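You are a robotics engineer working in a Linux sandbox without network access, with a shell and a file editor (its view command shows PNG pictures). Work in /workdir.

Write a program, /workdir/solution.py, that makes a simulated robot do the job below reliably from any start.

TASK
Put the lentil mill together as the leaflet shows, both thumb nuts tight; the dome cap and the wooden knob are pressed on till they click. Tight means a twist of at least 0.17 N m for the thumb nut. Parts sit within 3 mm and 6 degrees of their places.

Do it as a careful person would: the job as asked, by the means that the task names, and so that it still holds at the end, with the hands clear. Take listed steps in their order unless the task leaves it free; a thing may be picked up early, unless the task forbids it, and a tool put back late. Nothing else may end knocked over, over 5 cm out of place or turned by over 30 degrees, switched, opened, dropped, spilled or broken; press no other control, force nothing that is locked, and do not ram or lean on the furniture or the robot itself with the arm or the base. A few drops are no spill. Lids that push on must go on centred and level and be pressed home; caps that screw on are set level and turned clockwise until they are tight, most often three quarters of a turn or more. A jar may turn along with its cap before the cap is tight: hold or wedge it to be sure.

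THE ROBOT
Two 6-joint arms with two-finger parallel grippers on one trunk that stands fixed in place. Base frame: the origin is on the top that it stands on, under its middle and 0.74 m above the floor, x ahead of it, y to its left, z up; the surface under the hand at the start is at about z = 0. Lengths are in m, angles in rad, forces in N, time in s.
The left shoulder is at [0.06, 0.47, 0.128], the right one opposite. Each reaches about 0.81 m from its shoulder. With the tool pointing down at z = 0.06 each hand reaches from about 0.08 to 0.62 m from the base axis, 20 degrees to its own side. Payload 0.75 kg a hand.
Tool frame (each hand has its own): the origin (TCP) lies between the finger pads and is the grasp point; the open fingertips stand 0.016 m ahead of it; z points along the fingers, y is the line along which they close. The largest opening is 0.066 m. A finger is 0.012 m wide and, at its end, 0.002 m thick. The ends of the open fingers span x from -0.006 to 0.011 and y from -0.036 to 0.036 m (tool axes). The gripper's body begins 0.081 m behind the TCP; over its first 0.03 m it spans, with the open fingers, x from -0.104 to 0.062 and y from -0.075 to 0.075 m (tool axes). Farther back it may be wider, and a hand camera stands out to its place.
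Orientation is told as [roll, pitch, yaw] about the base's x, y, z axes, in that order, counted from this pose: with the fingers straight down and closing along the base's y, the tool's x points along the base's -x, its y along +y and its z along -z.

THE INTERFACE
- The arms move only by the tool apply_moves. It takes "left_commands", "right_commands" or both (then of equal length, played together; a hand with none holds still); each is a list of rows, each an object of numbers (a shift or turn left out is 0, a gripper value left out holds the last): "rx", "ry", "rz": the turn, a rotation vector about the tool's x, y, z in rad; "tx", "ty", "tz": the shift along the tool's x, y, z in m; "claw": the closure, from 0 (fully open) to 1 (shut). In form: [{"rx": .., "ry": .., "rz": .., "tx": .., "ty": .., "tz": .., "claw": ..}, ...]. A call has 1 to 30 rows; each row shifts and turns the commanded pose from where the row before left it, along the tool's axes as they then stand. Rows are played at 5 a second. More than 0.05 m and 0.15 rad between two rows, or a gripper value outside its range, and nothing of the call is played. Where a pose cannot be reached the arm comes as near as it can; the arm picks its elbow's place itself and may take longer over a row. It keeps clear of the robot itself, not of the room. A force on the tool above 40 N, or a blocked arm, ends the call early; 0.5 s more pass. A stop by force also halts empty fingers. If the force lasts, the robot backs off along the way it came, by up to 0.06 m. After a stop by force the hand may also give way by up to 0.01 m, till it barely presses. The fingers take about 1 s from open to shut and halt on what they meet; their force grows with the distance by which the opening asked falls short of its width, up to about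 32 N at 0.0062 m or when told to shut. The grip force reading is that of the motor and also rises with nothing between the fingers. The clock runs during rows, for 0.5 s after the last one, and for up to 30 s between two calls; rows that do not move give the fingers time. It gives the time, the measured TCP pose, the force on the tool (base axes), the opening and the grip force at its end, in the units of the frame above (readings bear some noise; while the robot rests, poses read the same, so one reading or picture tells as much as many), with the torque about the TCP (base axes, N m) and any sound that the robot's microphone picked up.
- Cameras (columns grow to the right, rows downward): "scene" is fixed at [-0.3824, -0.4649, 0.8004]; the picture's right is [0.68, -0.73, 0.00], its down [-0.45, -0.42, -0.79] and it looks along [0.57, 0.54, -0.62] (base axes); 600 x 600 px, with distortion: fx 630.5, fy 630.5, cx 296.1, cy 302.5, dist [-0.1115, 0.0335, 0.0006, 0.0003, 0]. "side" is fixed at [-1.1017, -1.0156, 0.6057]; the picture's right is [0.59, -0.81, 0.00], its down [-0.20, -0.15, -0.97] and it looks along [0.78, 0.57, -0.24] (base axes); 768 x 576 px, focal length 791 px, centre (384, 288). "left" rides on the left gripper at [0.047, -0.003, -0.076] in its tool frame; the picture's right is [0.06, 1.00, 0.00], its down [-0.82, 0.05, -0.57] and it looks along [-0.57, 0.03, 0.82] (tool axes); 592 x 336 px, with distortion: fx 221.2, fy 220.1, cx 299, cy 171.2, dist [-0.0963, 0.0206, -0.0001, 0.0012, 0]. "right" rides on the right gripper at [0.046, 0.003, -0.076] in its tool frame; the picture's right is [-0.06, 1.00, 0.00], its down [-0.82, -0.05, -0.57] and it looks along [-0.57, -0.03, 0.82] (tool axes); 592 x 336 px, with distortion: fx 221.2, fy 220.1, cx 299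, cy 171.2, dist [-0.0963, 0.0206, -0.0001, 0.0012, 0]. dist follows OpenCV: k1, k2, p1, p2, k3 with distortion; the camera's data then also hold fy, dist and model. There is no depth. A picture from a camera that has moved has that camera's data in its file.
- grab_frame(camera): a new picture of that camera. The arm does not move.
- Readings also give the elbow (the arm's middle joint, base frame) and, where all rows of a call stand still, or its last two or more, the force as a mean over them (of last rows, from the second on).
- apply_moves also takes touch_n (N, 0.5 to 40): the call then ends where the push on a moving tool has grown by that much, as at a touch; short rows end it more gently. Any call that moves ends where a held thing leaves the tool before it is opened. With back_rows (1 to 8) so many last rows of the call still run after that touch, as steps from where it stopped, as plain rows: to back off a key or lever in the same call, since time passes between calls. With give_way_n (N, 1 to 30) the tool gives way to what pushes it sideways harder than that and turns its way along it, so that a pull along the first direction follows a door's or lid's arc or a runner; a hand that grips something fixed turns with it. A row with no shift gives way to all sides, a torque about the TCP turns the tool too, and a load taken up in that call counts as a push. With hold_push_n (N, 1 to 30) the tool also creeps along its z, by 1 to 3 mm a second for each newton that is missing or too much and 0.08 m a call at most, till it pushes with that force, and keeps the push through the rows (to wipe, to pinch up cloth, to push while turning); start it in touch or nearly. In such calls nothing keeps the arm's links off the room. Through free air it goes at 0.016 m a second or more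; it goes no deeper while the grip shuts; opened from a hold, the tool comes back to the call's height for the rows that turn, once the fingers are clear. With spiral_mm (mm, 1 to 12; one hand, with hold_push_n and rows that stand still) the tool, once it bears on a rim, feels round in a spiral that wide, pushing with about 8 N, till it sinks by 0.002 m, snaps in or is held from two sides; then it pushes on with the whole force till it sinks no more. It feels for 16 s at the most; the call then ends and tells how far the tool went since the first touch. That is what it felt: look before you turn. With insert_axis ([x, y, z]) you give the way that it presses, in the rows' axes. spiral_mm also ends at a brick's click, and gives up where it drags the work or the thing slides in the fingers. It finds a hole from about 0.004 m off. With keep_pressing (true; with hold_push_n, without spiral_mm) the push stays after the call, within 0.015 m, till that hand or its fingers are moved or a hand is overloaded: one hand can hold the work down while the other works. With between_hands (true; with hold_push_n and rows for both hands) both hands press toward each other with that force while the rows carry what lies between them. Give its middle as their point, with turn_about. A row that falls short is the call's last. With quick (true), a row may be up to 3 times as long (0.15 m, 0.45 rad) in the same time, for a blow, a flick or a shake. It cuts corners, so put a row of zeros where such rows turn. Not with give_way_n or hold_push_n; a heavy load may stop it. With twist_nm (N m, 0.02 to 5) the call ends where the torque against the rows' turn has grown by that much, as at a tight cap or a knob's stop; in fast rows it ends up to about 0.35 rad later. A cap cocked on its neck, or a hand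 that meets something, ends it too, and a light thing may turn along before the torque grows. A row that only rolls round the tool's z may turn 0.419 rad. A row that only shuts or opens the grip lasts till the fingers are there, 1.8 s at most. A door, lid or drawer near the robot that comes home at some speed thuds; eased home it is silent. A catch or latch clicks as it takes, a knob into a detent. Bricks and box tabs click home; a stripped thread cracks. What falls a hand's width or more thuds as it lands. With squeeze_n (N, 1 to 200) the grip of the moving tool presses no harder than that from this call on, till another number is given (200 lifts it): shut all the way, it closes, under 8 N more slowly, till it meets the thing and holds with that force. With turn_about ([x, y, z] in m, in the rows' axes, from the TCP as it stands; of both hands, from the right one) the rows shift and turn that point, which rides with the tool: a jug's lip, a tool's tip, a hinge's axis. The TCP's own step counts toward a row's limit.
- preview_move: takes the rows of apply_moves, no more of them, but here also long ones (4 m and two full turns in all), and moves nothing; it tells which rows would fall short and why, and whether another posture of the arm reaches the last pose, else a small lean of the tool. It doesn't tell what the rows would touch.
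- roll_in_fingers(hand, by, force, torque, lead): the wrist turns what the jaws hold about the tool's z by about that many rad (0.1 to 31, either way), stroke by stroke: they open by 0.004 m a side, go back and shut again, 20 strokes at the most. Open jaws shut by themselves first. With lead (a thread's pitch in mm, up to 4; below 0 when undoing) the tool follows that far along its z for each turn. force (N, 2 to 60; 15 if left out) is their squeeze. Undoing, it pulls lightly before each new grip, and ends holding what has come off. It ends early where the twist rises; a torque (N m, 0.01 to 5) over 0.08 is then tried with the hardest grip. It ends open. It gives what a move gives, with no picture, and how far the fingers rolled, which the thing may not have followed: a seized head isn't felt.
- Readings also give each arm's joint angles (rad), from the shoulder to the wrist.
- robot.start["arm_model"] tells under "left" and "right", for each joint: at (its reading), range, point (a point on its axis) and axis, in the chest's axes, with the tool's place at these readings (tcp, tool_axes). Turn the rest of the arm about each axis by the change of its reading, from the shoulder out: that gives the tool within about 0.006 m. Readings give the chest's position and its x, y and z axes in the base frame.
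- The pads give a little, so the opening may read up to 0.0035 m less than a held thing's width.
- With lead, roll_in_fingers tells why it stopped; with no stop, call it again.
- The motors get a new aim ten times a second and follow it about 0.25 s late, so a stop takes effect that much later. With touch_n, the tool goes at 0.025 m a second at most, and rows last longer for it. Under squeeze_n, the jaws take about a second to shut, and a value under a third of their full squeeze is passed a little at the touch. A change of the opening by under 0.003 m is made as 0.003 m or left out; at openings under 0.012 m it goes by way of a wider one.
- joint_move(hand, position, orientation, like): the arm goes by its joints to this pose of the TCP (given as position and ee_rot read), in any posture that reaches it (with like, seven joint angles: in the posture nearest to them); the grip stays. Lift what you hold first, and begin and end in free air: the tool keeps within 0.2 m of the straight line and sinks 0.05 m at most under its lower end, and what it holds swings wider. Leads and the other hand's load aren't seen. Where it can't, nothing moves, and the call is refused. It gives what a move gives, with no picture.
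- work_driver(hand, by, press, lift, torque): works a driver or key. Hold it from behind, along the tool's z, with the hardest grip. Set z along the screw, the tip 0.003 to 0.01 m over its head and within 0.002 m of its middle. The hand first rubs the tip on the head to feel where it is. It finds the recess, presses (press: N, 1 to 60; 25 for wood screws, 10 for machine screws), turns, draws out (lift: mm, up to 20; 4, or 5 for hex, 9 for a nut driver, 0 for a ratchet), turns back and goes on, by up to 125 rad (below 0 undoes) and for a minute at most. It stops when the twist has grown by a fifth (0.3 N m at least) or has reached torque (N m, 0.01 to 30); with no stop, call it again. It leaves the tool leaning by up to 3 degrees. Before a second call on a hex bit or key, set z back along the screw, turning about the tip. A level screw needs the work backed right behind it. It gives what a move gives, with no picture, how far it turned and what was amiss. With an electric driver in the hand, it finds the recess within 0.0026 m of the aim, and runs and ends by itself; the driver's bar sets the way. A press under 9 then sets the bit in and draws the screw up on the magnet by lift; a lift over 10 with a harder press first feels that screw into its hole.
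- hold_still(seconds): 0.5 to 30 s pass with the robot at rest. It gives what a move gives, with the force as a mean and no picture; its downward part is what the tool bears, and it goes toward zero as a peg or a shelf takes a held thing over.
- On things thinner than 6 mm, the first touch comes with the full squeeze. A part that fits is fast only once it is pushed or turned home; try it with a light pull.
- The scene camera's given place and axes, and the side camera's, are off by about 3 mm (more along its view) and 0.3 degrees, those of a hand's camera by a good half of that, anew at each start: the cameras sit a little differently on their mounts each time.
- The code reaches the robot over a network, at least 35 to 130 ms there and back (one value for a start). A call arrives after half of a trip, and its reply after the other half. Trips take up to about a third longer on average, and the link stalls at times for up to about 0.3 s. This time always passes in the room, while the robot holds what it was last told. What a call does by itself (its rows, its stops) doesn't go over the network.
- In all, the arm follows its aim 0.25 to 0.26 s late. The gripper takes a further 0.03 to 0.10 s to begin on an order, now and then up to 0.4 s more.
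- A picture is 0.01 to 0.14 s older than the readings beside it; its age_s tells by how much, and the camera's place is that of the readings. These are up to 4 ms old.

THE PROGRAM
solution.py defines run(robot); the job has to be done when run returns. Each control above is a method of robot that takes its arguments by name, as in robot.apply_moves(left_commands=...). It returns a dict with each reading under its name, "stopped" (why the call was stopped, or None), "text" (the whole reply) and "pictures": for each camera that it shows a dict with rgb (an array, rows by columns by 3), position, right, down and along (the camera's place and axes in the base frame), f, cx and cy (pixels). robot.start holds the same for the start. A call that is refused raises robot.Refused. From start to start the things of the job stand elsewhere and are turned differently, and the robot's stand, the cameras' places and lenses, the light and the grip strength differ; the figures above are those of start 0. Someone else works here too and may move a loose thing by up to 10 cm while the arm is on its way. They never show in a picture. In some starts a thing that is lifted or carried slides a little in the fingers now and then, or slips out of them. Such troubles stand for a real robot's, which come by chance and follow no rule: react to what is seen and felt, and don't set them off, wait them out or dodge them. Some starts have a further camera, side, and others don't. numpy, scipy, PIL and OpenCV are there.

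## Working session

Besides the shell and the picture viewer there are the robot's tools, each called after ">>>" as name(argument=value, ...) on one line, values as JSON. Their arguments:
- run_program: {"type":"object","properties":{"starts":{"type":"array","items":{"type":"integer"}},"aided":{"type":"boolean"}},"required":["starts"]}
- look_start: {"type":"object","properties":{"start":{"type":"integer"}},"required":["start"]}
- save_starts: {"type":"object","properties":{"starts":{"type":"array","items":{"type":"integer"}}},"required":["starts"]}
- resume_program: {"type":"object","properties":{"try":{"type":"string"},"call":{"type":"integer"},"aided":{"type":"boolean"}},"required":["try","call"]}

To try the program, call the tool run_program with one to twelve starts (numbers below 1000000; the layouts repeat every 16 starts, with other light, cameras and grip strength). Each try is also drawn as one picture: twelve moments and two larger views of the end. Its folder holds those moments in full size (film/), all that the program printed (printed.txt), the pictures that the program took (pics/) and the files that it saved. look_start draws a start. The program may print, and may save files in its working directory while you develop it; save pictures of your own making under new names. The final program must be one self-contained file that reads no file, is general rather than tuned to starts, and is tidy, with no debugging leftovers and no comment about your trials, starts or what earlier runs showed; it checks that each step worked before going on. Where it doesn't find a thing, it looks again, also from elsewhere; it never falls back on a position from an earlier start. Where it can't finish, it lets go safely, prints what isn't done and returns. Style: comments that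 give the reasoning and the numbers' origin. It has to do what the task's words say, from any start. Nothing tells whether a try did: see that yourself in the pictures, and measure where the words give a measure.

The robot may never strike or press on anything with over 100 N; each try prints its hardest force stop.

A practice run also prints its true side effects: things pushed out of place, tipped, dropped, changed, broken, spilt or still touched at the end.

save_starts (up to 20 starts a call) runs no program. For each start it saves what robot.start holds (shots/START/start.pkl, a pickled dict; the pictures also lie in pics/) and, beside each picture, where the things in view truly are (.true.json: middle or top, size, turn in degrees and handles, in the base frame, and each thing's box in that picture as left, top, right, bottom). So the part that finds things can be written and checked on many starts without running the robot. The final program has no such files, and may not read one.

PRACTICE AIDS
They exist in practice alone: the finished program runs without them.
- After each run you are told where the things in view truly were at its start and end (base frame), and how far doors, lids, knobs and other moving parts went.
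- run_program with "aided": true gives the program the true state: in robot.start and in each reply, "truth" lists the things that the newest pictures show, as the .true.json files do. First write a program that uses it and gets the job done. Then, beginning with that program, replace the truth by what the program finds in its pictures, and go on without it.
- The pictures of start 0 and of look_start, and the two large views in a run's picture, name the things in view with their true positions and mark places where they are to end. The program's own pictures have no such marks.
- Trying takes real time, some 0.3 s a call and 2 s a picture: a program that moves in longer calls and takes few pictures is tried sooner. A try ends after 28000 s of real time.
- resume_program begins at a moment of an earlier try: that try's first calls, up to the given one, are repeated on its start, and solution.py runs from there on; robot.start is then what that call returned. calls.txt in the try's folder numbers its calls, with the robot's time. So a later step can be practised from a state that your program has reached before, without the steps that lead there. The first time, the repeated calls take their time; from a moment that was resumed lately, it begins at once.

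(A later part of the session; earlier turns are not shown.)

>>> run_program(starts=[117,118,119,120,121,122,123,124,125,126,127,128], aided=false)

```text
start 117: the program ran to its end; ended at 1150 s after 630 calls; force stops 0; side effects: none; picture: runs/033_start117/film.png
truly, at the start (base frame, m): flour drawer middle [0.187, 0.189, 0.019], turned -106.0 degrees; spindle middle [0.404, -0.115, 0.059], turned -63.0 degrees; cone burr middle [0.438, 0.117, 0.01], turned 85.0 degrees; ring burr middle [0.097, 0.025, 0.01], turned -84.0 degrees; hopper middle [0.338, 0.375, 0.018], turned -124.0 degrees; spacer collar middle [0.249, -0.02, 0.005], turned 177.0 degrees; mill crank middle [0.293, -0.204, 0.013], turned 92.0 degrees; thumb nut middle [0.288, 0.225, 0.008], turned 163.0 degrees; thumb nut middle [0.195, -0.012, 0.008], turned -151.0 degrees; dome cap middle [0.527, -0.212, 0.007], turned 142.0 degrees; wooden knob middle [0.357, -0.213, 0.015], turned -6.0 degrees; spindle block middle [0.404, -0.115, 0.009], turned -63.0 degrees; mill leaflet middle [0.62, 0.122, 0.133], turned -89.0 degrees; red tape gun middle [0.364, -0.365, 0.029], turned 0.0 degrees
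truly, at the end (base frame, m): flour drawer middle [0.326, 0.07, 0.027], turned -90.0 degrees; spindle middle [0.345, 0.07, 0.098], turned -89.0 degrees; cone burr middle [0.345, 0.07, 0.076], turned 1.0 degrees; ring burr middle [0.345, 0.07, 0.076], turned 90.0 degrees; hopper middle [0.346, 0.069, 0.104], turned -90.0 degrees; spacer collar middle [0.345, 0.07, 0.127], turned 116.0 degrees; mill crank middle [0.346, 0.038, 0.143], turned -89.0 degrees; thumb nut middle [0.345, 0.0, 0.098], turned 73.0 degrees; thumb nut middle [0.345, 0.14, 0.098], turned 12.0 degrees; dome cap middle [0.345, 0.069, 0.151], turned -13.0 degrees; wooden knob middle [0.346, 0.004, 0.155], turned 11.0 degrees; wheat box middle [0.382, -0.491, 0.02], turned -92.0 degrees; red tape gun middle [0.364, -0.365, 0.029], turned 0.0 degrees; mung bean box middle [0.308, -0.491, 0.02], turned -88.0 degrees; cress seed box middle [0.456, -0.491, 0.02], turned -94.0 degrees; red pepper tin middle [0.232, -0.491, 0.02], turned -90.0 degrees
Mishap with the dome cap: the dome cap is not where it was
The mill is put together.

start 118: the program ran to its end; ended at 1220 s after 674 calls; force stops 0; side effects: none; picture: runs/033_start118/film.png
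truly, at the start (base frame, m): flour drawer middle [0.188, 0.213, 0.019], turned 44.0 degrees; spindle middle [0.446, -0.087, 0.059], turned -110.0 degrees; cone burr middle [0.29, -0.204, 0.01], turned 121.0 degrees; ring burr middle [0.213, -0.078, 0.01], turned -31.0 degrees; hopper middle [0.458, 0.378, 0.018], turned -100.0 degrees; spacer collar middle [0.235, -0.195, 0.005], turned 108.0 degrees; mill crank middle [0.435, -0.242, 0.013], turned -90.0 degrees; thumb nut middle [0.191, 0.327, 0.008], turned 25.0 degrees; thumb nut middle [0.205, 0.008, 0.008], turned 106.0 degrees; dome cap middle [0.215, -0.152, 0.007], turned 60.0 degrees; wooden knob middle [0.451, 0.03, 0.015], turned 7.0 degrees; spindle block middle [0.446, -0.087, 0.009], turned -110.0 degrees; red tape gun middle [0.364, -0.365, 0.029], turned 0.0 degrees; mill leaflet middle [0.616, 0.02, 0.133], turned -89.0 degrees; mung bean box middle [0.308, -0.491, 0.02], turned -88.0 degrees; wheat box middle [0.382, -0.491, 0.02], turned -92.0 degrees
truly, at the end (base frame, m): flour drawer middle [0.326, 0.069, 0.027], turned -90.0 degrees; spindle middle [0.345, 0.07, 0.098], turned -91.0 degrees; cone burr middle [0.345, 0.07, 0.076], turned 179.0 degrees; ring burr middle [0.345, 0.07, 0.076], turned 90.0 degrees; hopper middle [0.346, 0.069, 0.104], turned -90.0 degrees; spacer collar middle [0.346, 0.069, 0.127], turned -54.0 degrees; mill crank middle [0.345, 0.037, 0.143], turned -91.0 degrees; thumb nut middle [0.345, 0.0, 0.098], turned -58.0 degrees; thumb nut middle [0.345, 0.14, 0.098], turned 19.0 degrees; dome cap middle [0.345, 0.069, 0.151], turned -107.0 degrees; wooden knob middle [0.344, 0.004, 0.155], turned -54.0 degrees; wheat box middle [0.382, -0.491, 0.02], turned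 -92.0 degrees; red tape gun middle [0.364, -0.365, 0.029], turned 0.0 degrees; mung bean box middle [0.308, -0.491, 0.02], turned -88.0 degrees; cress seed box middle [0.456, -0.491, 0.02], turned -94.0 degrees; red pepper tin middle [0.232, -0.491, 0.02], turned -90.0 degrees
truly, parts that move: brown carton left wall turns from 90 (shut) to 0 (open) degrees: 2 at the start, 2 to 2 on the way, 2 at the end; brown carton left bottom flap turns from 90 (shut) to 0 (open) degrees: 0 at the start, 0 to 0 on the way, 0 at the end; brown carton front bottom flap turns from 90 (shut) to 0 (open) degrees: 0 at the start, 0 to 0 on the way, 0 at the end
Mishap with the hopper: the hopper is not where it was
Mishap with the wooden knob: the knob does not go onto its pin
The mill is put together.

start 119: the program ran to its end; ended at 1149 s after 648 calls; force stops 0; side effects: none; picture: runs/033_start119/film.png
truly, at the start (base frame, m): flour drawer middle [0.208, 0.161, 0.019], turned -161.0 degrees; spindle middle [0.389, -0.097, 0.059], turned -123.0 degrees; cone burr middle [0.439, 0.088, 0.01], turned -171.0 degrees; ring burr middle [0.205, 0.034, 0.01], turned -83.0 degrees; hopper middle [0.342, 0.331, 0.018], turned -4.0 degrees; spacer collar middle [0.264, -0.253, 0.005], turned -138.0 degrees; mill crank middle [0.382, -0.239, 0.013], turned -29.0 degrees; thumb nut middle [0.324, 0.438, 0.008], turned -154.0 degrees; thumb nut middle [0.396, 0.225, 0.008], turned -39.0 degrees; dome cap middle [0.295, -0.113, 0.007], turned -172.0 degrees; wooden knob middle [0.052, -0.12, 0.015], turned -25.0 degrees; spindle block middle [0.389, -0.097, 0.009], turned -123.0 degrees; mill leaflet middle [0.604, 0.087, 0.133], turned -84.0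 degrees; red tape gun middle [0.364, -0.365, 0.029], turned 0.0 degrees
truly, at the end (base frame, m): flour drawer middle [0.326, 0.07, 0.027], turned -90.0 degrees; spindle middle [0.346, 0.07, 0.098], turned 179.0 degrees; cone burr middle [0.346, 0.07, 0.076], turned 89.0 degrees; ring burr middle [0.346, 0.07, 0.076], turned 90.0 degrees; hopper middle [0.346, 0.07, 0.104], turned 90.0 degrees; spacer collar middle [0.346, 0.069, 0.127], turned 29.0 degrees; mill crank middle [0.345, 0.037, 0.143], turned -92.0 degrees; thumb nut middle [0.345, 0.0, 0.098], turned 76.0 degrees; thumb nut middle [0.345, 0.14, 0.098], turned -127.0 degrees; dome cap middle [0.346, 0.069, 0.152], turned -173.0 degrees; wooden knob middle [0.344, 0.004, 0.155], turned 49.0 degrees; wheat box middle [0.382, -0.491, 0.02], turned -92.0 degrees; mung bean box middle [0.308, -0.491, 0.02], turned -88.0 degrees; red tape gun middle [0.364, -0.365, 0.029], turned 0.0 degrees; cress seed box middle [0.456, -0.491, 0.02], turned -94.0 degrees; red pepper tin middle [0.232, -0.491, 0.02], turned -90.0 degrees
The mill is put together.

start 120: the program ran to its end; ended at 1341 s after 750 calls; force stops 0; side effects: none; picture: runs/033_start120/film.png
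truly, at the start (base frame, m): flour drawer middle [0.158, 0.227, 0.019], turned -49.0 degrees; spindle middle [0.307, -0.009, 0.059], turned -108.0 degrees; cone burr middle [0.454, 0.055, 0.01], turned -156.0 degrees; ring burr middle [0.449, 0.17, 0.01], turned 155.0 degrees; hopper middle [0.231, 0.397, 0.018], turned -133.0 degrees; spacer collar middle [0.412, -0.138, 0.005], turned -126.0 degrees; mill crank middle [0.207, -0.014, 0.013], turned -5.0 degrees; thumb nut middle [0.37, 0.372, 0.008], turned -115.0 degrees; thumb nut middle [0.478, 0.26, 0.008], turned -65.0 degrees; dome cap middle [0.206, -0.118, 0.007], turned -128.0 degrees; wooden knob middle [0.181, 0.122, 0.015], turned -169.0 degrees; mung bean box middle [0.308, -0.391, 0.02], turned -88.0 degrees; red pepper tin middle [0.232, -0.391, 0.02], turned -90.0 degrees; brown carton left bottom flap middle [0.258, -0.545, 0.011], turned to 0.0 degrees (shut 90.0, open 0.0); wheat box middle [0.382, -0.391, 0.02], turned -92.0 degrees; brown carton left wall middle [0.35, -0.545, 0.011], turned to 2.0 degrees (shut 90.0, open 0.0)
truly, at the end (base frame, m): flour drawer middle [0.326, 0.171, 0.027], turned -90.0 degrees; spindle middle [0.345, 0.17, 0.098], turned -2.0 degrees; cone burr middle [0.345, 0.17, 0.076], turned 178.0 degrees; ring burr middle [0.344, 0.17, 0.076], turned 90.0 degrees; hopper middle [0.346, 0.17, 0.104], turned -90.0 degrees; spacer collar middle [0.346, 0.169, 0.127], turned -27.0 degrees; mill crank middle [0.345, 0.138, 0.143], turned -92.0 degrees; thumb nut middle [0.345, 0.1, 0.098], turned 109.0 degrees; thumb nut middle [0.345, 0.24, 0.098], turned -149.0 degrees; dome cap middle [0.345, 0.169, 0.151], turned -54.0 degrees; wooden knob middle [0.344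, 0.104, 0.155], turned 146.0 degrees; wheat box middle [0.382, -0.391, 0.02], turned -92.0 degrees; mung bean box middle [0.308, -0.391, 0.02], turned -88.0 degrees; cress seed box middle [0.456, -0.391, 0.02], turned -94.0 degrees; brown carton left wall middle [0.35, -0.545, 0.011], turned to 2.0 degrees (shut 90.0, open 0.0); red pepper tin middle [0.232, -0.391, 0.02], turned -90.0 degrees
truly, parts that move: brown carton left bottom flap turns from 90 (shut) to 0 (open) degrees: 0 at the start, 0 to 0 on the way, 0 at the end; brown carton left wall turns from 90 (shut) to 0 (open) degrees: 2 at the start, 2 to 2 on the way, 2 at the end; brown carton left top flap turns from 90 (shut) to 0 (open) degrees: 0 at the start, 0 to 0 on the way, 0 at the end
Mishap with the thumb nut: stopped in row 6 (left hand): the held thing left the tool
Mishap with the thumb nut: the thumb nut is not where it was
The mill is put together.

start 121: the program ran to its end; ended at 1189 s after 653 calls; force stops 0; side effects: none; picture: runs/033_start121/film.png
truly, at the start (base frame, m): flour drawer middle [0.202, 0.225, 0.019], turned 104.0 degrees; spindle middle [0.404, -0.074, 0.059], turned -89.0 degrees; cone burr middle [0.23, 0.103, 0.01], turned 110.0 degrees; ring burr middle [0.304, -0.121, 0.01], turned 14.0 degrees; hopper middle [0.302, 0.425, 0.018], turned 176.0 degrees; spacer collar middle [0.401, -0.218, 0.005], turned -65.0 degrees; mill crank middle [0.403, -0.141, 0.013], turned -23.0 degrees; thumb nut middle [0.378, 0.242, 0.008], turned 34.0 degrees; thumb nut middle [0.207, 0.021, 0.008], turned 124.0 degrees; dome cap middle [0.233, -0.243, 0.007], turned 128.0 degrees; wooden knob middle [0.221, -0.062, 0.015], turned 76.0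 degrees; spindle block middle [0.404, -0.074, 0.009], turned -89.0 degrees; mill leaflet middle [0.568, -0.018, 0.133], turned -92.0 degrees; red tape gun middle [0.364, -0.365, 0.029], turned 0.0 degrees
truly, at the end (base frame, m): flour drawer middle [0.326, 0.07, 0.027], turned -90.0 degrees; spindle middle [0.345, 0.07, 0.098], turned -89.0 degrees; cone burr middle [0.344, 0.07, 0.076], turned 91.0 degrees; ring burr middle [0.345, 0.07, 0.076], turned 90.0 degrees; hopper middle [0.344, 0.069, 0.104], turned -90.0 degrees; spacer collar middle [0.345, 0.07, 0.127], turned 168.0 degrees; mill crank middle [0.346, 0.038, 0.143], turned -88.0 degrees; thumb nut middle [0.345, 0.14, 0.098], turned -53.0 degrees; thumb nut middle [0.345, 0.0, 0.098], turned 51.0 degrees; dome cap middle [0.345, 0.07, 0.151], turned -67.0 degrees; wooden knob middle [0.347, 0.005, 0.155], turned -179.0 degrees; wheat box middle [0.382, -0.491, 0.02], turned -92.0 degrees; red tape gun middle [0.364, -0.365, 0.029], turned 0.0 degrees; mung bean box middle [0.308, -0.491, 0.02], turned -88.0 degrees; cress seed box middle [0.456, -0.491, 0.02], turned -94.0 degrees; brown carton left wall middle [0.35, -0.645, 0.011], turned to 2.0 degrees (shut 90.0, open 0.0)
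truly, parts that move: brown carton left wall turns from 90 (shut) to 0 (open) degrees: 2 at the start, 2 to 2 on the way, 2 at the end
The mill is put together.

start 122: the program ran to its end; ended at 1264 s after 693 calls; force stops 0; side effects: none; picture: runs/033_start122/film.png
truly, at the start (base frame, m): flour drawer middle [0.168, 0.179, 0.019], turned -7.0 degrees; spindle middle [0.386, -0.072, 0.059], turned -89.0 degrees; cone burr middle [0.389, -0.145, 0.01], turned -136.0 degrees; ring burr middle [0.132, -0.056, 0.01], turned 162.0 degrees; hopper middle [0.327, 0.391, 0.018], turned -39.0 degrees; spacer collar middle [0.376, 0.25, 0.005], turned -157.0 degrees; mill crank middle [0.189, -0.161, 0.013], turned 137.0 degrees; thumb nut middle [0.272, -0.114, 0.008], turned -144.0 degrees; thumb nut middle [0.261, 0.036, 0.008], turned 21.0 degrees; dome cap middle [0.219, 0.045, 0.007], turned 161.0 degrees; wooden knob middle [0.27, -0.025, 0.015], turned 165.0 degrees; spindle block middle [0.386, -0.072, 0.009], turned -89.0 degrees; mill leaflet middle [0.616, 0.153, 0.133], turned -90.0 degrees; red tape gun middle [0.364, -0.365, 0.029], turned 0.0 degrees
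truly, at the end (base frame, m): flour drawer middle [0.326, 0.07, 0.027], turned -90.0 degrees; spindle middle [0.345, 0.069, 0.098], turned -89.0 degrees; cone burr middle [0.345, 0.07, 0.076], turned 179.0 degrees; ring burr middle [0.346, 0.07, 0.076], turned -90.0 degrees; hopper middle [0.345, 0.069, 0.104], turned -90.0 degrees; spacer collar middle [0.345, 0.069, 0.128], turned 144.0 degrees; mill crank middle [0.345, 0.037, 0.143], turned -90.0 degrees; thumb nut middle [0.345, 0.14, 0.098], turned 30.0 degrees; thumb nut middle [0.345, 0.0, 0.098], turned -94.0 degrees; dome cap middle [0.345, 0.068, 0.152], turned 99.0 degrees; wooden knob middle [0.346, 0.003, 0.154], turned 20.0 degrees; wheat box middle [0.382, -0.491, 0.02], turned -92.0 degrees; red tape gun middle [0.364, -0.365, 0.029], turned 0.0 degrees; mung bean box middle [0.308, -0.491, 0.02], turned -88.0 degrees; cress seed box middle [0.456, -0.491, 0.02], turned -94.0 degrees; red pepper tin middle [0.232, -0.491, 0.02], turned -90.0 degrees
truly, parts that move: brown carton left wall turns from 90 (shut) to 0 (open) degrees: 2 at the start, 2 to 2 on the way, 2 at the end
The mill is put together.

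start 123: the program ran to its end; ended at 1758 s after 817 calls; force stops 0; side effects: none; picture: runs/033_start123/film.png
truly, at the start (base frame, m): flour drawer middle [0.411, 0.22, 0.019], turned -30.0 degrees; spindle middle [0.349, -0.132, 0.059], turned -79.0 degrees; cone burr middle [0.199, -0.013, 0.01], turned -105.0 degrees; ring burr middle [0.167, -0.123, 0.01], turned 51.0 degrees; hopper middle [0.401, 0.391, 0.018], turned 121.0 degrees; spacer collar middle [0.251, 0.03, 0.005], turned 78.0 degrees; mill crank middle [0.276, -0.261, 0.013], turned 7.0 degrees; thumb nut middle [0.269, -0.086, 0.008], turned -122.0 degrees; thumb nut middle [0.227, 0.151, 0.008], turned 166.0 degrees; dome cap middle [0.396, -0.242, 0.007], turned 4.0 degrees; wooden knob middle [0.419, -0.172, 0.015], turned 151.0 degrees; spindle block middle [0.349, -0.132, 0.009], turned -79.0 degrees; mill leaflet middle [0.585, 0.06, 0.133], turned -92.0 degrees; red tape gun middle [0.364, -0.365, 0.029], turned 0.0 degrees
truly, at the end (base frame, m): flour drawer middle [0.326, 0.07, 0.027], turned -91.0 degrees; spindle middle [0.345, 0.07, 0.098], turned -64.0 degrees; cone burr middle [0.345, 0.07, 0.076], turned 26.0 degrees; ring burr middle [0.345, 0.07, 0.076], turned 90.0 degrees; hopper middle [0.345, 0.069, 0.104], turned 90.0 degrees; spacer collar middle [0.345, 0.07, 0.127], turned -108.0 degrees; mill crank middle [0.349, 0.039, 0.136], turned -92.0 degrees; thumb nut middle [0.345, 0.14, 0.098], turned 72.0 degrees; thumb nut middle [0.345, 0.0, 0.098], turned 27.0 degrees; dome cap middle [0.396, -0.242, 0.007], turned 4.0 degrees; wooden knob middle [0.419, -0.172, 0.015], turned 151.0 degrees; wheat box middle [0.382, -0.491,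 0.02], turned -92.0 degrees; mung bean box middle [0.308, -0.491, 0.02], turned -88.0 degrees; red tape gun middle [0.364, -0.365, 0.029], turned 0.0 degrees; cress seed box middle [0.456, -0.491, 0.02], turned -94.0 degrees; red pepper tin middle [0.232, -0.491, 0.02], turned -90.0 degrees
truly, parts that move: brown carton left wall turns from 90 (shut) to 0 (open) degrees: 2 at the start, 2 to 2 on the way, 2 at the end; brown carton left bottom flap turns from 90 (shut) to 0 (open) degrees: 0 at the start, 0 to 0 on the way, 0 at the end; brown carton front bottom flap turns from 90 (shut) to 0 (open) degrees: 0 at the start, 0 to 0 on the way, 0 at the end
Mishap with the flour drawer: the spacer collar is not where it was
Mishap with the mill crank: the mill crank does not go all the way down
Mishap with the mill crank: the mill crank is not on the mill
Mishap with the mill crank: the mill crank is not to be found
Mishap with the mill crank: the mill crank is not to be found
A view is left out: a move fell short
Mishap with the mill crank: a move fell short
Giving up: too many mishaps with the mill crank
Not fitted: mill crank, dome cap, wooden knob

start 124: the program ran to its end; ended at 1286 s after 718 calls; force stops 0; side effects: none; picture: runs/033_start124/film.png
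truly, at the start (base frame, m): flour drawer middle [0.154, 0.159, 0.019], turned -102.0 degrees; spindle middle [0.367, -0.077, 0.059], turned -89.0 degrees; cone burr middle [0.462, -0.251, 0.01], turned -24.0 degrees; ring burr middle [0.352, -0.155, 0.01], turned 4.0 degrees; hopper middle [0.237, 0.38, 0.018], turned 124.0 degrees; spacer collar middle [0.45, -0.159, 0.005], turned 113.0 degrees; mill crank middle [0.262, -0.094, 0.013], turned -52.0 degrees; thumb nut middle [0.235, 0.02, 0.008], turned -88.0 degrees; thumb nut middle [0.471, 0.38, 0.008], turned 80.0 degrees; dome cap middle [0.095, 0.003, 0.007], turned -28.0 degrees; wooden knob middle [0.082, -0.143, 0.015], turned 160.0 degrees; spindle block middle [0.367, -0.077, 0.009], turned -89.0 degrees; mill leaflet middle [0.594, 0.085, 0.133], turned -94.0 degrees; red tape gun middle [0.364, -0.365, 0.029], turned 0.0 degrees
truly, at the end (base frame, m): flour drawer middle [0.326, 0.07, 0.027], turned -91.0 degrees; spindle middle [0.345, 0.07, 0.098], turned -90.0 degrees; cone burr middle [0.345, 0.07, 0.076], turned 179.0 degrees; ring burr middle [0.345, 0.07, 0.076], turned 90.0 degrees; hopper middle [0.345, 0.071, 0.104], turned -90.0 degrees; spacer collar middle [0.345, 0.071, 0.127], turned -43.0 degrees; mill crank middle [0.346, 0.039, 0.143], turned -89.0 degrees; thumb nut middle [0.345, 0.14, 0.098], turned -140.0 degrees; thumb nut middle [0.345, 0.0, 0.098], turned -56.0 degrees; dome cap middle [0.345, 0.07, 0.151], turned 46.0 degrees; wooden knob middle [0.347, 0.006, 0.155], turned 104.0 degrees; wheat box middle [0.382, -0.491, 0.02], turned -92.0 degrees; red tape gun middle [0.364, -0.365, 0.029], turned 0.0 degrees; mung bean box middle [0.308, -0.491, 0.02], turned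 -88.0 degrees; cress seed box middle [0.456, -0.491, 0.02], turned -94.0 degrees; brown carton left wall middle [0.35, -0.645, 0.011], turned to 2.0 degrees (shut 90.0, open 0.0)
truly, parts that move: brown carton left wall turns from 90 (shut) to 0 (open) degrees: 2 at the start, 2 to 2 on the way, 2 at the end; brown carton left top flap turns from 90 (shut) to 0 (open) degrees: 0 at the start, 0 to 0 on the way, 0 at the end
Mishap with the ring burr: the ring burr is not where it was
Mishap with the thumb nut: stopped in row 6 (left hand): the held thing left the tool
The mill is put together.

start 125: the program ran to its end; ended at 1328 s after 702 calls; force stops 0; side effects: none; picture: runs/033_start125/film.png
truly, at the start (base frame, m): flour drawer middle [0.207, 0.171, 0.019], turned -62.0 degrees; spindle middle [0.463, -0.079, 0.059], turned -57.0 degrees; cone burr middle [0.416, -0.168, 0.01], turned -68.0 degrees; ring burr middle [0.234, 0.005, 0.01], turned 119.0 degrees; hopper middle [0.265, 0.299, 0.018], turned 9.0 degrees; spacer collar middle [0.155, -0.102, 0.005], turned -14.0 degrees; mill crank middle [0.337, -0.099, 0.013], turned 123.0 degrees; thumb nut middle [0.461, 0.373, 0.008], turned -56.0 degrees; thumb nut middle [0.49, 0.043, 0.008], turned 156.0 degrees; dome cap middle [0.265, -0.093, 0.007], turned -36.0 degrees; wooden knob middle [0.468, -0.154, 0.015], turned 17.0 degrees; spindle block middle [0.463, -0.079, 0.009], turned -57.0 degrees; red tape gun middle [0.364, -0.365, 0.029], turned 0.0 degrees; mill leaflet middle [0.625, 0.099, 0.133], turned -88.0 degrees
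truly, at the end (base frame, m): flour drawer middle [0.326, 0.07, 0.027], turned -91.0 degrees; spindle middle [0.345, 0.069, 0.098], turned -89.0 degrees; cone burr middle [0.345, 0.069, 0.076], turned -89.0 degrees; ring burr middle [0.346, 0.07, 0.076], turned 90.0 degrees; hopper middle [0.345, 0.069, 0.104], turned 90.0 degrees; spacer collar middle [0.345, 0.069, 0.128], turned 104.0 degrees; mill crank middle [0.345, 0.037, 0.143], turned -89.0 degrees; thumb nut middle [0.345, 0.0, 0.098], turned -173.0 degrees; thumb nut middle [0.345, 0.14, 0.098], turned -142.0 degrees; dome cap middle [0.345, 0.068, 0.152], turned -8.0 degrees; wooden knob middle [0.346, 0.003, 0.154], turned 177.0 degrees; wheat box middle [0.382, -0.491, 0.02], turned -92.0 degrees; red tape gun middle [0.364, -0.365, 0.029], turned 0.0 degrees; mung bean box middle [0.308, -0.491, 0.02], turned -88.0 degrees; cress seed box middle [0.456, -0.491, 0.02], turned -94.0 degrees; red pepper tin middle [0.232, -0.491, 0.02], turned -90.0 degrees
Mishap with the flour drawer: stopped in row 6 (right hand): the held thing left the tool
Mishap with the wooden knob: the wooden knob is not where it was
The mill is put together.

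start 126: the program ran to its end; ended at 1337 s after 723 calls; force stops 0; side effects: none; picture: runs/033_start126/film.png
truly, at the start (base frame, m): flour drawer middle [0.203, 0.27, 0.019], turned -90.0 degrees; spindle middle [0.463, -0.051, 0.059], turned -117.0 degrees; cone burr middle [0.223, -0.061, 0.01], turned 110.0 degrees; ring burr middle [0.2, 0.075, 0.01], turned -94.0 degrees; hopper middle [0.235, 0.433, 0.018], turned 85.0 degrees; spacer collar middle [0.228, 0.169, 0.005], turned 51.0 degrees; mill crank middle [0.526, -0.17, 0.013], turned -148.0 degrees; thumb nut middle [0.331, 0.279, 0.008], turned 68.0 degrees; thumb nut middle [0.416, 0.387, 0.008], turned 79.0 degrees; dome cap middle [0.196, -0.162, 0.007], turned -5.0 degrees; wooden knob middle [0.272, -0.214, 0.015], turned -91.0 degrees; spindle block middle [0.463, -0.051, 0.009], turned -117.0 degrees; red tape gun middle [0.364, -0.315, 0.029], turned 0.0 degrees; mill leaflet middle [0.621, 0.153, 0.133], turned -87.0 degrees
truly, at the end (base frame, m): flour drawer middle [0.326, 0.12, 0.027], turned -90.0 degrees; spindle middle [0.345, 0.12, 0.098], turned -89.0 degrees; cone burr middle [0.345, 0.12, 0.076], turned 91.0 degrees; ring burr middle [0.345, 0.12, 0.076], turned -90.0 degrees; hopper middle [0.345, 0.121, 0.104], turned 90.0 degrees; spacer collar middle [0.345, 0.12, 0.127], turned 82.0 degrees; mill crank middle [0.344, 0.088, 0.143], turned -90.0 degrees; thumb nut middle [0.345, 0.19, 0.098], turned -67.0 degrees; thumb nut middle [0.345, 0.05, 0.098], turned 2.0 degrees; dome cap middle [0.344, 0.12, 0.151], turned -65.0 degrees; wooden knob middle [0.344, 0.055, 0.155], turned -153.0 degrees; wheat box middle [0.382, -0.441, 0.02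], turned -92.0 degrees; mung bean box middle [0.308, -0.441, 0.02], turned -88.0 degrees; cress seed box middle [0.456, -0.441, 0.02], turned -94.0 degrees; red tape gun middle [0.364, -0.315, 0.029], turned 0.0 degrees; red pepper tin middle [0.232, -0.441, 0.02], turned -90.0 degrees
Mishap with the spindle: the spindle does not go all the way down
Mishap with the spindle: a pose is out of reach
The mill is put together.

start 127: the program ran to its end; ended at 1267 s after 714 calls; force stops 0; side effects: none; picture: runs/033_start127/film.png
truly, at the start (base frame, m): flour drawer middle [0.21, 0.224, 0.019], turned 2.0 degrees; spindle middle [0.395, -0.07, 0.059], turned -86.0 degrees; cone burr middle [0.376, 0.238, 0.01], turned 65.0 degrees; ring burr middle [0.089, -0.069, 0.01], turned 1.0 degrees; hopper middle [0.273, 0.387, 0.018], turned -97.0 degrees; spacer collar middle [0.167, 0.073, 0.005], turned 146.0 degrees; mill crank middle [0.376, -0.219, 0.013], turned -143.0 degrees; thumb nut middle [0.44, 0.353, 0.008], turned -31.0 degrees; thumb nut middle [0.17, 0.135, 0.008], turned -49.0 degrees; dome cap middle [0.542, -0.195, 0.007], turned 44.0 degrees; wooden knob middle [0.309, -0.148, 0.015], turned -154.0 degrees; spindle block middle [0.395, -0.07, 0.009], turned -86.0 degrees; mill leaflet middle [0.595, 0.098, 0.133], turned -87.0 degrees; red tape gun middle [0.364, -0.365, 0.029], turned 0.0 degrees
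truly, at the end (base frame, m): flour drawer middle [0.326, 0.07, 0.027], turned -90.0 degrees; spindle middle [0.345, 0.069, 0.098], turned -89.0 degrees; cone burr middle [0.345, 0.069, 0.076], turned 91.0 degrees; ring burr middle [0.345, 0.07, 0.076], turned 90.0 degrees; hopper middle [0.345, 0.07, 0.104], turned -90.0 degrees; spacer collar middle [0.345, 0.069, 0.128], turned 93.0 degrees; mill crank middle [0.346, 0.037, 0.143], turned -89.0 degrees; thumb nut middle [0.345, 0.14, 0.098], turned -110.0 degrees; thumb nut middle [0.345, 0.0, 0.098], turned -105.0 degrees; dome cap middle [0.345, 0.068, 0.152], turned 162.0 degrees; wooden knob middle [0.346, 0.003, 0.154], turned -64.0 degrees; wheat box middle [0.382, -0.491, 0.02], turned -92.0 degrees; red tape gun middle [0.364, -0.365, 0.029], turned 0.0 degrees; mung bean box middle [0.308, -0.491, 0.02], turned -88.0 degrees; cress seed box middle [0.456, -0.491, 0.02], turned -94.0 degrees; red pepper tin middle [0.232, -0.491, 0.02], turned -90.0 degrees
truly, parts that move: brown carton left wall turns from 90 (shut) to 0 (open) degrees: 2 at the start, 2 to 2 on the way, 2 at the end; brown carton left bottom flap turns from 90 (shut) to 0 (open) degrees: 0 at the start, 0 to 0 on the way, 0 at the end
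Mishap with the ring burr: the ring burr does not go all the way down
The mill is put together.

start 128: the program ran to its end; ended at 1381 s after 703 calls; force stops 0; side effects: none; picture: runs/033_start128/film.png
truly, at the start (base frame, m): flour drawer middle [0.232, 0.301, 0.019], turned 39.0 degrees; spindle middle [0.405, -0.025, 0.059], turned -88.0 degrees; cone burr middle [0.136, -0.068, 0.01], turned 87.0 degrees; ring burr middle [0.275, -0.045, 0.01], turned 70.0 degrees; hopper middle [0.475, 0.406, 0.018], turned -176.0 degrees; spacer collar middle [0.122, -0.147, 0.005], turned 171.0 degrees; mill crank middle [0.164, 0.097, 0.013], turned 18.0 degrees; thumb nut middle [0.208, 0.186, 0.008], turned -146.0 degrees; thumb nut middle [0.363, 0.484, 0.008], turned 163.0 degrees; dome cap middle [0.396, -0.205, 0.007], turned -145.0 degrees; wooden knob middle [0.357, -0.094, 0.015], turned -97.0 degrees; mung bean box middle [0.308, -0.441, 0.02], turned -88.0 degrees; red pepper tin middle [0.232, -0.441, 0.02], turned -90.0 degrees; wheat box middle [0.382, -0.441, 0.02], turned -92.0 degrees; brown carton left bottom flap middle [0.258, -0.595, 0.011], turned to 0.0 degrees (shut 90.0, open 0.0); brown carton left wall middle [0.35, -0.595, 0.011], turned to 2.0 degrees (shut 90.0, open 0.0)
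truly, at the end (base frame, m): flour drawer middle [0.326, 0.119, 0.027], turned -90.0 degrees; spindle middle [0.346, 0.12, 0.098], turned -92.0 degrees; cone burr middle [0.345, 0.119, 0.076], turned -3.0 degrees; ring burr middle [0.344, 0.12, 0.076], turned 90.0 degrees; hopper middle [0.346, 0.119, 0.104], turned -90.0 degrees; spacer collar middle [0.346, 0.12, 0.127], turned -174.0 degrees; mill crank middle [0.345, 0.088, 0.143], turned -92.0 degrees; thumb nut middle [0.345, 0.19, 0.098], turned 129.0 degrees; thumb nut middle [0.345, 0.05, 0.098], turned 78.0 degrees; dome cap middle [0.346, 0.12, 0.151], turned 25.0 degrees; wooden knob middle [0.345, 0.055, 0.155], turned 97.0 degrees; wheat box middle [0.382, -0.441, 0.02], turned -92.0 degrees; mung bean box middle [0.308, -0.441, 0.02], turned -88.0 degrees; cress seed box middle [0.456, -0.441, 0.02], turned -94.0 degrees; red tape gun middle [0.364, -0.315, 0.029], turned 0.0 degrees; red pepper tin middle [0.232, -0.441, 0.02], turned -90.0 degrees
truly, parts that move: brown carton left bottom flap turns from 90 (shut) to 0 (open) degrees: 0 at the start, 0 to 0 on the way, 0 at the end; brown carton left wall turns from 90 (shut) to 0 (open) degrees: 2 at the start, 2 to 2 on the way, 2 at the end
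Mishap with the hopper: stopped in row 6 (left hand): the held thing left the tool
Mishap with the spacer collar: stopped in row 15 (right hand): the held thing left the tool
Mishap with the dome cap: the cap does not click
The mill is put together.
```

```bash
cd /workdir && ls runs/033_start123 runs/033_start123/film && ls runs/033_start123/pics | wc -l && cat runs/033_start123/printed.txt && wc -l runs/033_start123/calls.txt && cmp solution.py old/final_033.py && echo same
```

```text
runs/033_start123:
calls.txt
film
film.png
pics
printed.txt
solution.py

runs/033_start123/film:
00_0s.png
01_50s.png
02_109s.png
03_182s.png
04_290s.png
05_398s.png
06_618s.png
07_807s.png
08_997s.png
09_1228s.png
10_1443s.png
11_1758s.png
338
Mishap with the flour drawer: the spacer collar is not where it was
Mishap with the mill crank: the mill crank does not go all the way down
Mishap with the mill crank: the mill crank is not on the mill
Mishap with the mill crank: the mill crank is not to be found
Mishap with the mill crank: the mill crank is not to be found
A view is left out: a move fell short
Mishap with the mill crank: a move fell short
Giving up: too many mishaps with the mill crank
Not fitted: mill crank, dome cap, wooden knob
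817 runs/033_start123/calls.txt
same
```

View /workdir/runs/033_start123/film.png

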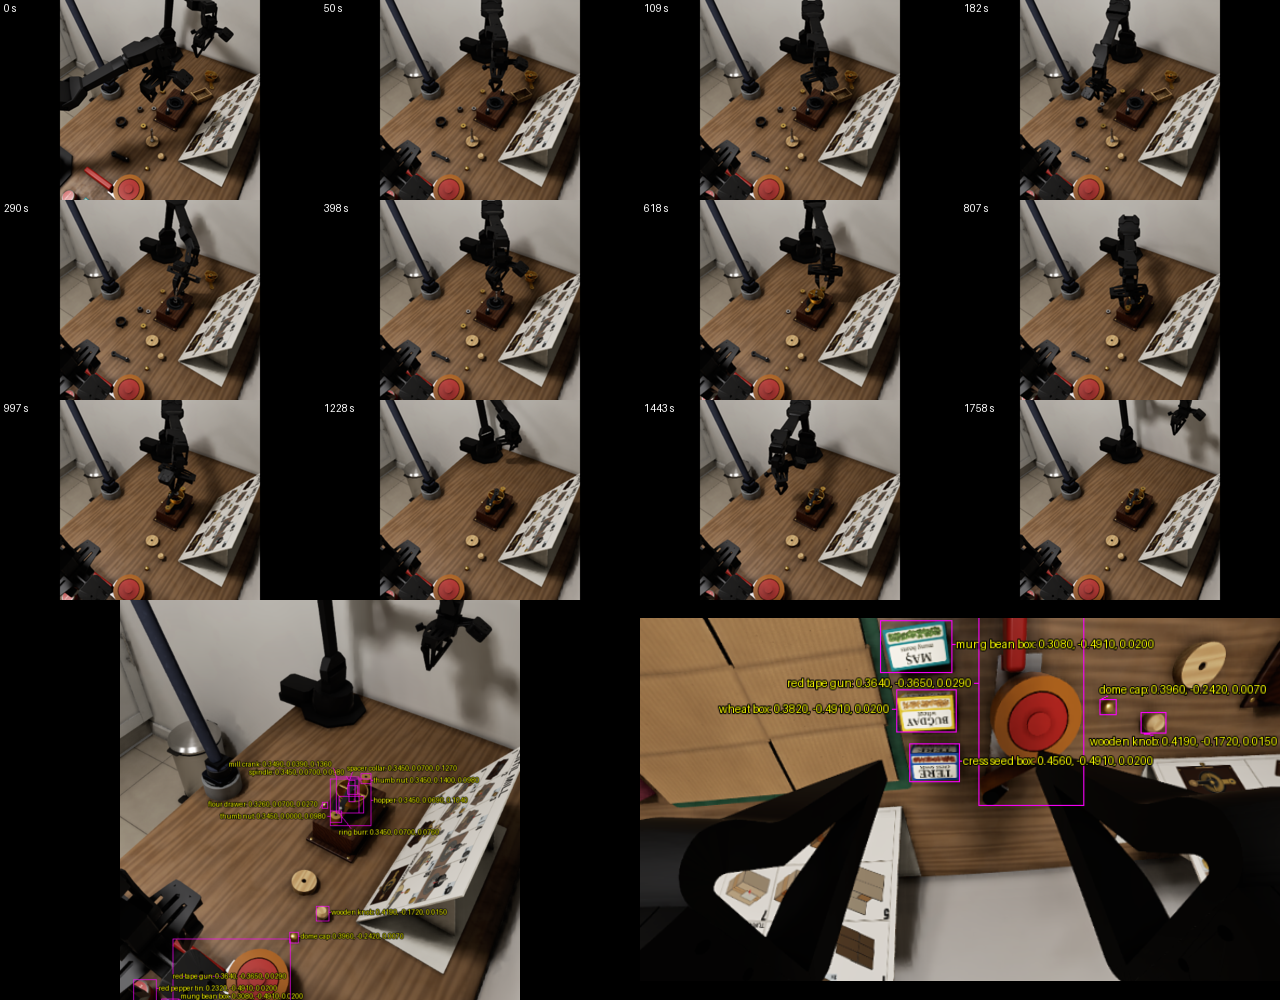

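```bash
cd /workdir && sed -n 1,125p src/j_job.py
```

```text
# ----------------------------------------------------------------------------
# Fitting a part
# ----------------------------------------------------------------------------

# The point of a part that meets its counterpart first (mm above its origin).
MOUTHS = {SPINDLE: -12, HOPPER: 26.2}
NUT_PITCH, NUT_TURNS = 0.001, 6   # from the thread's start to the seat
HOME_GAP = 0.004   # a part that has come as near as this to its seat drops onto it when let go
JAMMED = 0.08   # rad; a part that sticks at such a slant has to come off again
TIGHT = 0.17   # N m
WELL_TIGHT = 0.28   # the twist aimed at: the wrist's friction, which is taken off the reading, varies by 0.05 N m
WRIST_END = 2.95   # rad; its range ends at 3.14
CRANK_PLAY = 0.15   # rad; a crank that has swung by less is set right by the hand that presses its knob


def clicked(sounds):
    return any(word in sounds for word in ('snap', 'click'))


class Fitting(Handling):
    """Bringing each part to its seat."""

    crank_seen = True   # the crank has not been touched since its heading was last known

    def mill_in(self, shot):
        """The mill's pose as this shot has it: what is seen beside it is then free of the arm's errors."""
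        mill = Sight(shot, MILL, inverse(shot.pose) @ self.rig.mill, belief(shot, 0.0005, 0.002),
                     others=self.screens(shot, MILL))
        log_sight('aim', None, mill, shot, gap(mill.place, self.rig.mill) * 1e3)  # DEV
        return mill.place if mill.score > 0.35 else self.rig.mill

    def take_aim(self, arm):
        """Looks at the held part and the mill together; gives the part's place."""
        shot, seat = arm.look(), arm.held.seat
        if not self.sight_held(shot, arm):
            raise Trouble('the %s is not made out in the fingers' % arm.held.kind.name)
        base = self.mill_in(shot)
        if arm.held.kind is not KNOB:
            return base @ seat
        sight = self.sight_crank(shot, base, turns=self.swing() + np.arange(-0.5, 0.5, 0.05))
        self.part(CRANK).place = sight.place if sight else self.part(CRANK).place
        if not sight or abs(self.swing()) > 2 * CRANK_PLAY:
            self.crank_seen = False
            raise Trouble('the crank is not where the knob belongs')
        pin = apply(sight.place, PIN_TOP)
        return frame(pin - WAYS_IN[KNOB][0] * MM * UP, (base @ seat)[:3, :3])

    def height(self, arm, place):
        """How far the held part is above its place."""
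        return (arm.pose @ arm.grip)[2, 3] - place[2, 3]

    def wiggle(self, arm, place, below, twist):
        """Feels for the way in till the held part has sunk to below; a keyed part is also tried turned by twist."""
        for attempt, turned in enumerate((0, twist, -twist)):
            level = self.height(arm, place)
            if level < below:
                return True
            if attempt:
                over = lifted(place, level + 0.002) @ frame(yaw=turned) @ inverse(arm.grip)
                arm.glide(lifted(arm.pose, 0.002), speed=0.02)
                arm.glide(over, speed=0.02)
                arm.dip(self.height(arm, place) - level + 0.002)
            if self.height(arm, place) > below:
                arm.feel(6, 4 + attempt)
                self.sight_held(arm.look(), arm)   # what felt like sinking may have been a slide in the fingers
            log('   wiggle', attempt, gap(arm.pose @ arm.grip, place) * 1e3, arm.force)  # DEV
        return self.height(arm, place) < below

    def lower(self, arm):
        """Brings the held part over its seat and into its first close fit; gives its place."""
        kind = arm.held.kind
        over, gates = WAYS_IN[kind]
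        self.travel(arm, lifted(self.rig.mill @ arm.held.seat, over * MM + 0.012) @ inverse(arm.grip))
        place = self.take_aim(arm)
        # The last look and the fine setting are made in free air, just over the first thing it could touch.
        free = {CONE: 86, HOPPER: 39.8, COLLAR: 30, CRANK: 19.7, RING: 10}.get(kind, gates[0]) * MM + 0.003
        arm.glide(lifted(place, free) @ inverse(arm.grip), rest=2)
        place = self.take_aim(arm)
        mouth = apply(arm.grip, (0, 0, MOUTHS.get(kind, 0) * MM))
        arm.poise(lifted(place, gates[0] * MM) @ inverse(arm.grip), mouth, free - gates[0] * MM, 0.7 * MM)
        log('   over', gap(arm.pose @ arm.grip, place) * 1e3)  # DEV
        arm.dip(self.height(arm, place) - gates[0] * MM + 0.005)
        log('   dipped', gap(arm.pose @ arm.grip, place) * 1e3, arm.force, sound(arm))  # DEV
        return place

    def release(self, arm, place, state='fitted'):
        part = arm.held
        self.let_go(arm, state, 0.018 if part.kind is CRANK else 0.008)   # a touch would set the crank turning
        part.place = place

    def sink(self, arm, place, level):
        arm.glide(lifted(place, level) @ inverse(arm.grip), speed=0.025,
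                  start=lifted(place, self.height(arm, place)) @ inverse(arm.grip))
        log('   sunk', level * 1e3, gap(arm.pose @ arm.grip, place) * 1e3, arm.force, sound(arm))  # DEV

    def slide_down(self, arm, place):
        """Takes a part that only rests on its seat through its close fits."""
        kind = arm.held.kind
        twist = {CONE: 0.08, HOPPER: 0.02, CRANK: 0.06, RING: 0.05}.get(kind, 0.0)
        for number, gate in enumerate(np.array(WAYS_IN[kind][1]) * MM):
            if number and self.height(arm, place) > gate - 0.002:
                self.sink(arm, place, gate - 0.005)
            if not self.wiggle(arm, place, gate - 0.002, twist):
                if number:
                    # It is threaded on and can't fall off; let go, it levels itself and may slide on.
                    self.release(arm, lifted(place, gate), 'perched')
                raise Trouble('the %s does not go on' % kind.name)
        off_seat = inverse(place) @ arm.pose @ arm.grip
        level = min(apply(off_seat, point)[2] - point[2] for point in (0 * UP, kind.hold.point))
        if level > 0.001:
            self.sink(arm, place, -0.003)
        elif level < -0.002:
            arm.ease(-level - 0.001)   # pushed past its seat, it has tilted in the fingers and would spring back
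        self.sight_held(arm.look(), arm)
        off = gap(arm.pose @ arm.grip, place)
        if off[2] > HOME_GAP:
            if np.hypot(*off[3:5]) < JAMMED and off[2] < WAYS_IN[kind][1][0] * MM - 0.005:
                self.release(arm, lifted(place, off[2]), 'perched')
            raise Trouble('the %s does not go all the way down' % kind.name)
        self.release(arm, place)

    # ---- the drawer
```

```bash
cd /workdir && awk '{print substr($0,1,110)}' runs/033_start123/calls.txt | awk 'NR>=560 && NR<=680' | awk '{printf "%s | ", $0; if (NR%3==0) print ""}' | cut -c1-260; ls runs/033_start123/pics | grep png | sed -n '85,135p' | tr '\n' ' '; cat v1.py | head -30; grep -n "WAYS_IN" -A6 src/b_models.py src/g_plan.py | head -40
```

```text
560 1063.4 s apply_moves | 561 1063.4 s grab_frame | 562 1070.0 s joint_move | 
563 1072.8 s apply_moves | 564 1072.8 s grab_frame | 565 1078.2 s joint_move | 
566 1081.0 s apply_moves | 567 1081.0 s grab_frame | 568 1086.2 s joint_move | 
569 1089.0 s apply_moves | 570 1089.1 s grab_frame | 571 1094.1 s joint_move | 
572 1100.7 s apply_moves | 573 1101.5 s apply_moves | 574 1102.3 s joint_move | 
575 1105.1 s apply_moves | 576 1105.1 s grab_frame | 577 1110.2 s joint_move | 
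578 1112.6 s apply_moves | 579 1112.7 s grab_frame | 580 1117.9 s joint_move | 
581 1121.1 s apply_moves | 582 1121.2 s grab_frame | 583 1126.0 s joint_move | 
584 1130.0 s apply_moves | 585 1130.7 s joint_move | 586 1133.8 s apply_moves | 
587 1133.8 s grab_frame | 588 1137.6 s joint_move | 589 1140.6 s apply_moves | 
590 1141.4 s joint_move | 591 1144.4 s apply_moves | 592 1144.4 s grab_frame | 
593 1147.9 s joint_move | 594 1152.1 s apply_moves | 595 1152.1 s grab_frame | 
596 1156.6 s joint_move | 597 1159.3 s apply_moves | 598 1159.4 s grab_frame | 
599 1163.3 s joint_move | 600 1166.1 s apply_moves | 601 1166.9 s joint_move | 
602 1171.1 s apply_moves | 603 1171.2 s grab_frame | 604 1175.6 s joint_move | 
605 1179.0 s apply_moves | 606 1179.1 s grab_frame | 607 1184.0 s joint_move | 
608 1186.8 s apply_moves | 609 1186.9 s grab_frame | 610 1191.5 s joint_move | 
611 1194.9 s apply_moves | 612 1195.0 s grab_frame | 613 1200.3 s joint_move | 
614 1204.5 s apply_moves | 615 1205.3 s joint_move | 616 1207.8 s apply_moves | 
617 1207.9 s grab_frame | 618 1211.5 s joint_move | 619 1218.3 s apply_moves | 
620 1219.3 s apply_moves | 621 1219.3 s grab_frame | 622 1223.0 s joint_move | 
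623 1224.4 s apply_moves | 624 1224.5 s grab_frame | 625 1228.2 s joint_move | 
626 1233.1 s apply_moves | 627 1233.1 s grab_frame | 628 1238.3 s joint_move | 
629 1242.9 s apply_moves | 630 1243.0 s grab_frame | 631 1247.4 s joint_move | 
632 1252.1 s apply_moves | 633 1252.1 s grab_frame | 634 1257.0 s joint_move | 
635 1260.2 s apply_moves | 636 1260.2 s grab_frame | 637 1264.6 s joint_move | 
638 1271.2 s apply_moves | 639 1272.2 s apply_moves | 640 1272.2 s grab_frame | 
641 1275.7 s joint_move | 642 1280.4 s apply_moves | 643 1280.4 s grab_frame | 
644 1284.9 s joint_move | 645 1291.6 s apply_moves | 646 1292.8 s apply_moves | 
647 1292.9 s grab_frame | 648 1299.0 s joint_move | 649 1304.5 s apply_moves | 
650 1305.2 s joint_move | 651 1309.4 s apply_moves | 652 1309.5 s grab_frame | 
653 1314.7 s joint_move | 654 1318.8 s apply_moves | 655 1319.6 s joint_move | 
656 1323.6 s apply_moves | 657 1323.7 s grab_frame | 658 1328.7 s joint_move | 
659 1330.5 s apply_moves | 660 1330.6 s grab_frame | 661 1335.5 s joint_move | 
662 1337.7 s apply_moves | 663 1337.7 s grab_frame | 664 1342.5 s joint_move | 
665 1345.3 s apply_moves | 666 1345.4 s grab_frame | 667 1351.4 s joint_move | 
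668 1354.2 s apply_moves | 669 1354.3 s grab_frame | 670 1359.2 s joint_move | 
671 1362.0 s apply_moves | 672 1362.0 s grab_frame | 673 1367.9 s joint_move | 
674 1370.7 s apply_moves | 675 1370.7 s grab_frame | 676 1375.5 s joint_move | 
677 1379.4 s apply_moves | 678 1380.2 s joint_move | 679 1384.4 s apply_moves | 
680 1384.5 s grab_frame | 
556_right.png 560_right.png 569_left.png 571_left.png 574_left.png 578_left.png 580_left.png 588_left.png 590_left.png 596_left.png 599_left.png 602_left.png 605_left.png 609_left.png 614_right.png 617_right.png 620_right.png 623_right.png 630_left.png 633_left.png 636_left.png 641_right.png 646_left.png 649_left.png 652_left.png 658_right.png 661_right.png 664_right.png 667_right.png 672_left.png 676_left.png 679_left.png 683_left.png 686_left.png 689_left.png 692_left.png 696_left.png 699_left.png 703_left.png 709_right.png 714_left.png 717_left.png 720_left.png 723_left.png 726_left.png 729_left.png 733_left.png 738_right.png 741_right.png 744_right.png 749_left.png from lib2 import *
def show(run,nums,k=1,crop=None,g=0.7,models=True):
    D={d['number']:d for d in loadall(f'runs/{run}/shots.pkl') if d['number'] in nums};SG=loadall(f'runs/{run}/sights.pkl');ims=[]
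    for n in nums:
        s=mkshot(D[n]);items=[(MODELS[nm] if tag not in('mill','aim') else MILL,p) for num,tag,nm,p,sc in SG if num==n and p is not None and tag not in('mill','aim')] if models else []
        im=draw(s,items,k,g)
        if crop: x0,y0,x1,y1=crop;im=np.ascontiguousarray(im[y0*k:y1*k,x0*k:x1*k]);cv2.putText(im,f'{run[-2:]}#{n}',(5,20),0,0.6,(0,255,255),2)
        ims.append(im)
    return ims
if __name__=='__main__':
    # v1.py k crop cols run:n,n run:n
    k=int(sys.argv[1]);crop=None if sys.argv[2]=='-' else tuple(map(int,sys.argv[2].split(',')));ims=[]
    for a in sys.argv[4:]:
        run,nums=a.split(':')[:2];ims+=show(run,[int(x) for x in nums.split(',')],k,crop,models=len(a.split(':'))<3)
    grid(ims,int(sys.argv[3]))
src/b_models.py:221:WAYS_IN = {SPINDLE: (32, (12,)),
src/b_models.py-222-           CONE: (86, (78, 66.3, 16)),
src/b_models.py-223-           RING: (86, (8,)),
src/b_models.py-224-           HOPPER: (66, (31.8, 20.1, 14.8)),
src/b_models.py-225-           NUT: (11.3, (11.3,)),
src/b_models.py-226-           COLLAR: (30, (22, 10.3)),
src/b_models.py-227-           CRANK: (19.7, (11.7,)),
```

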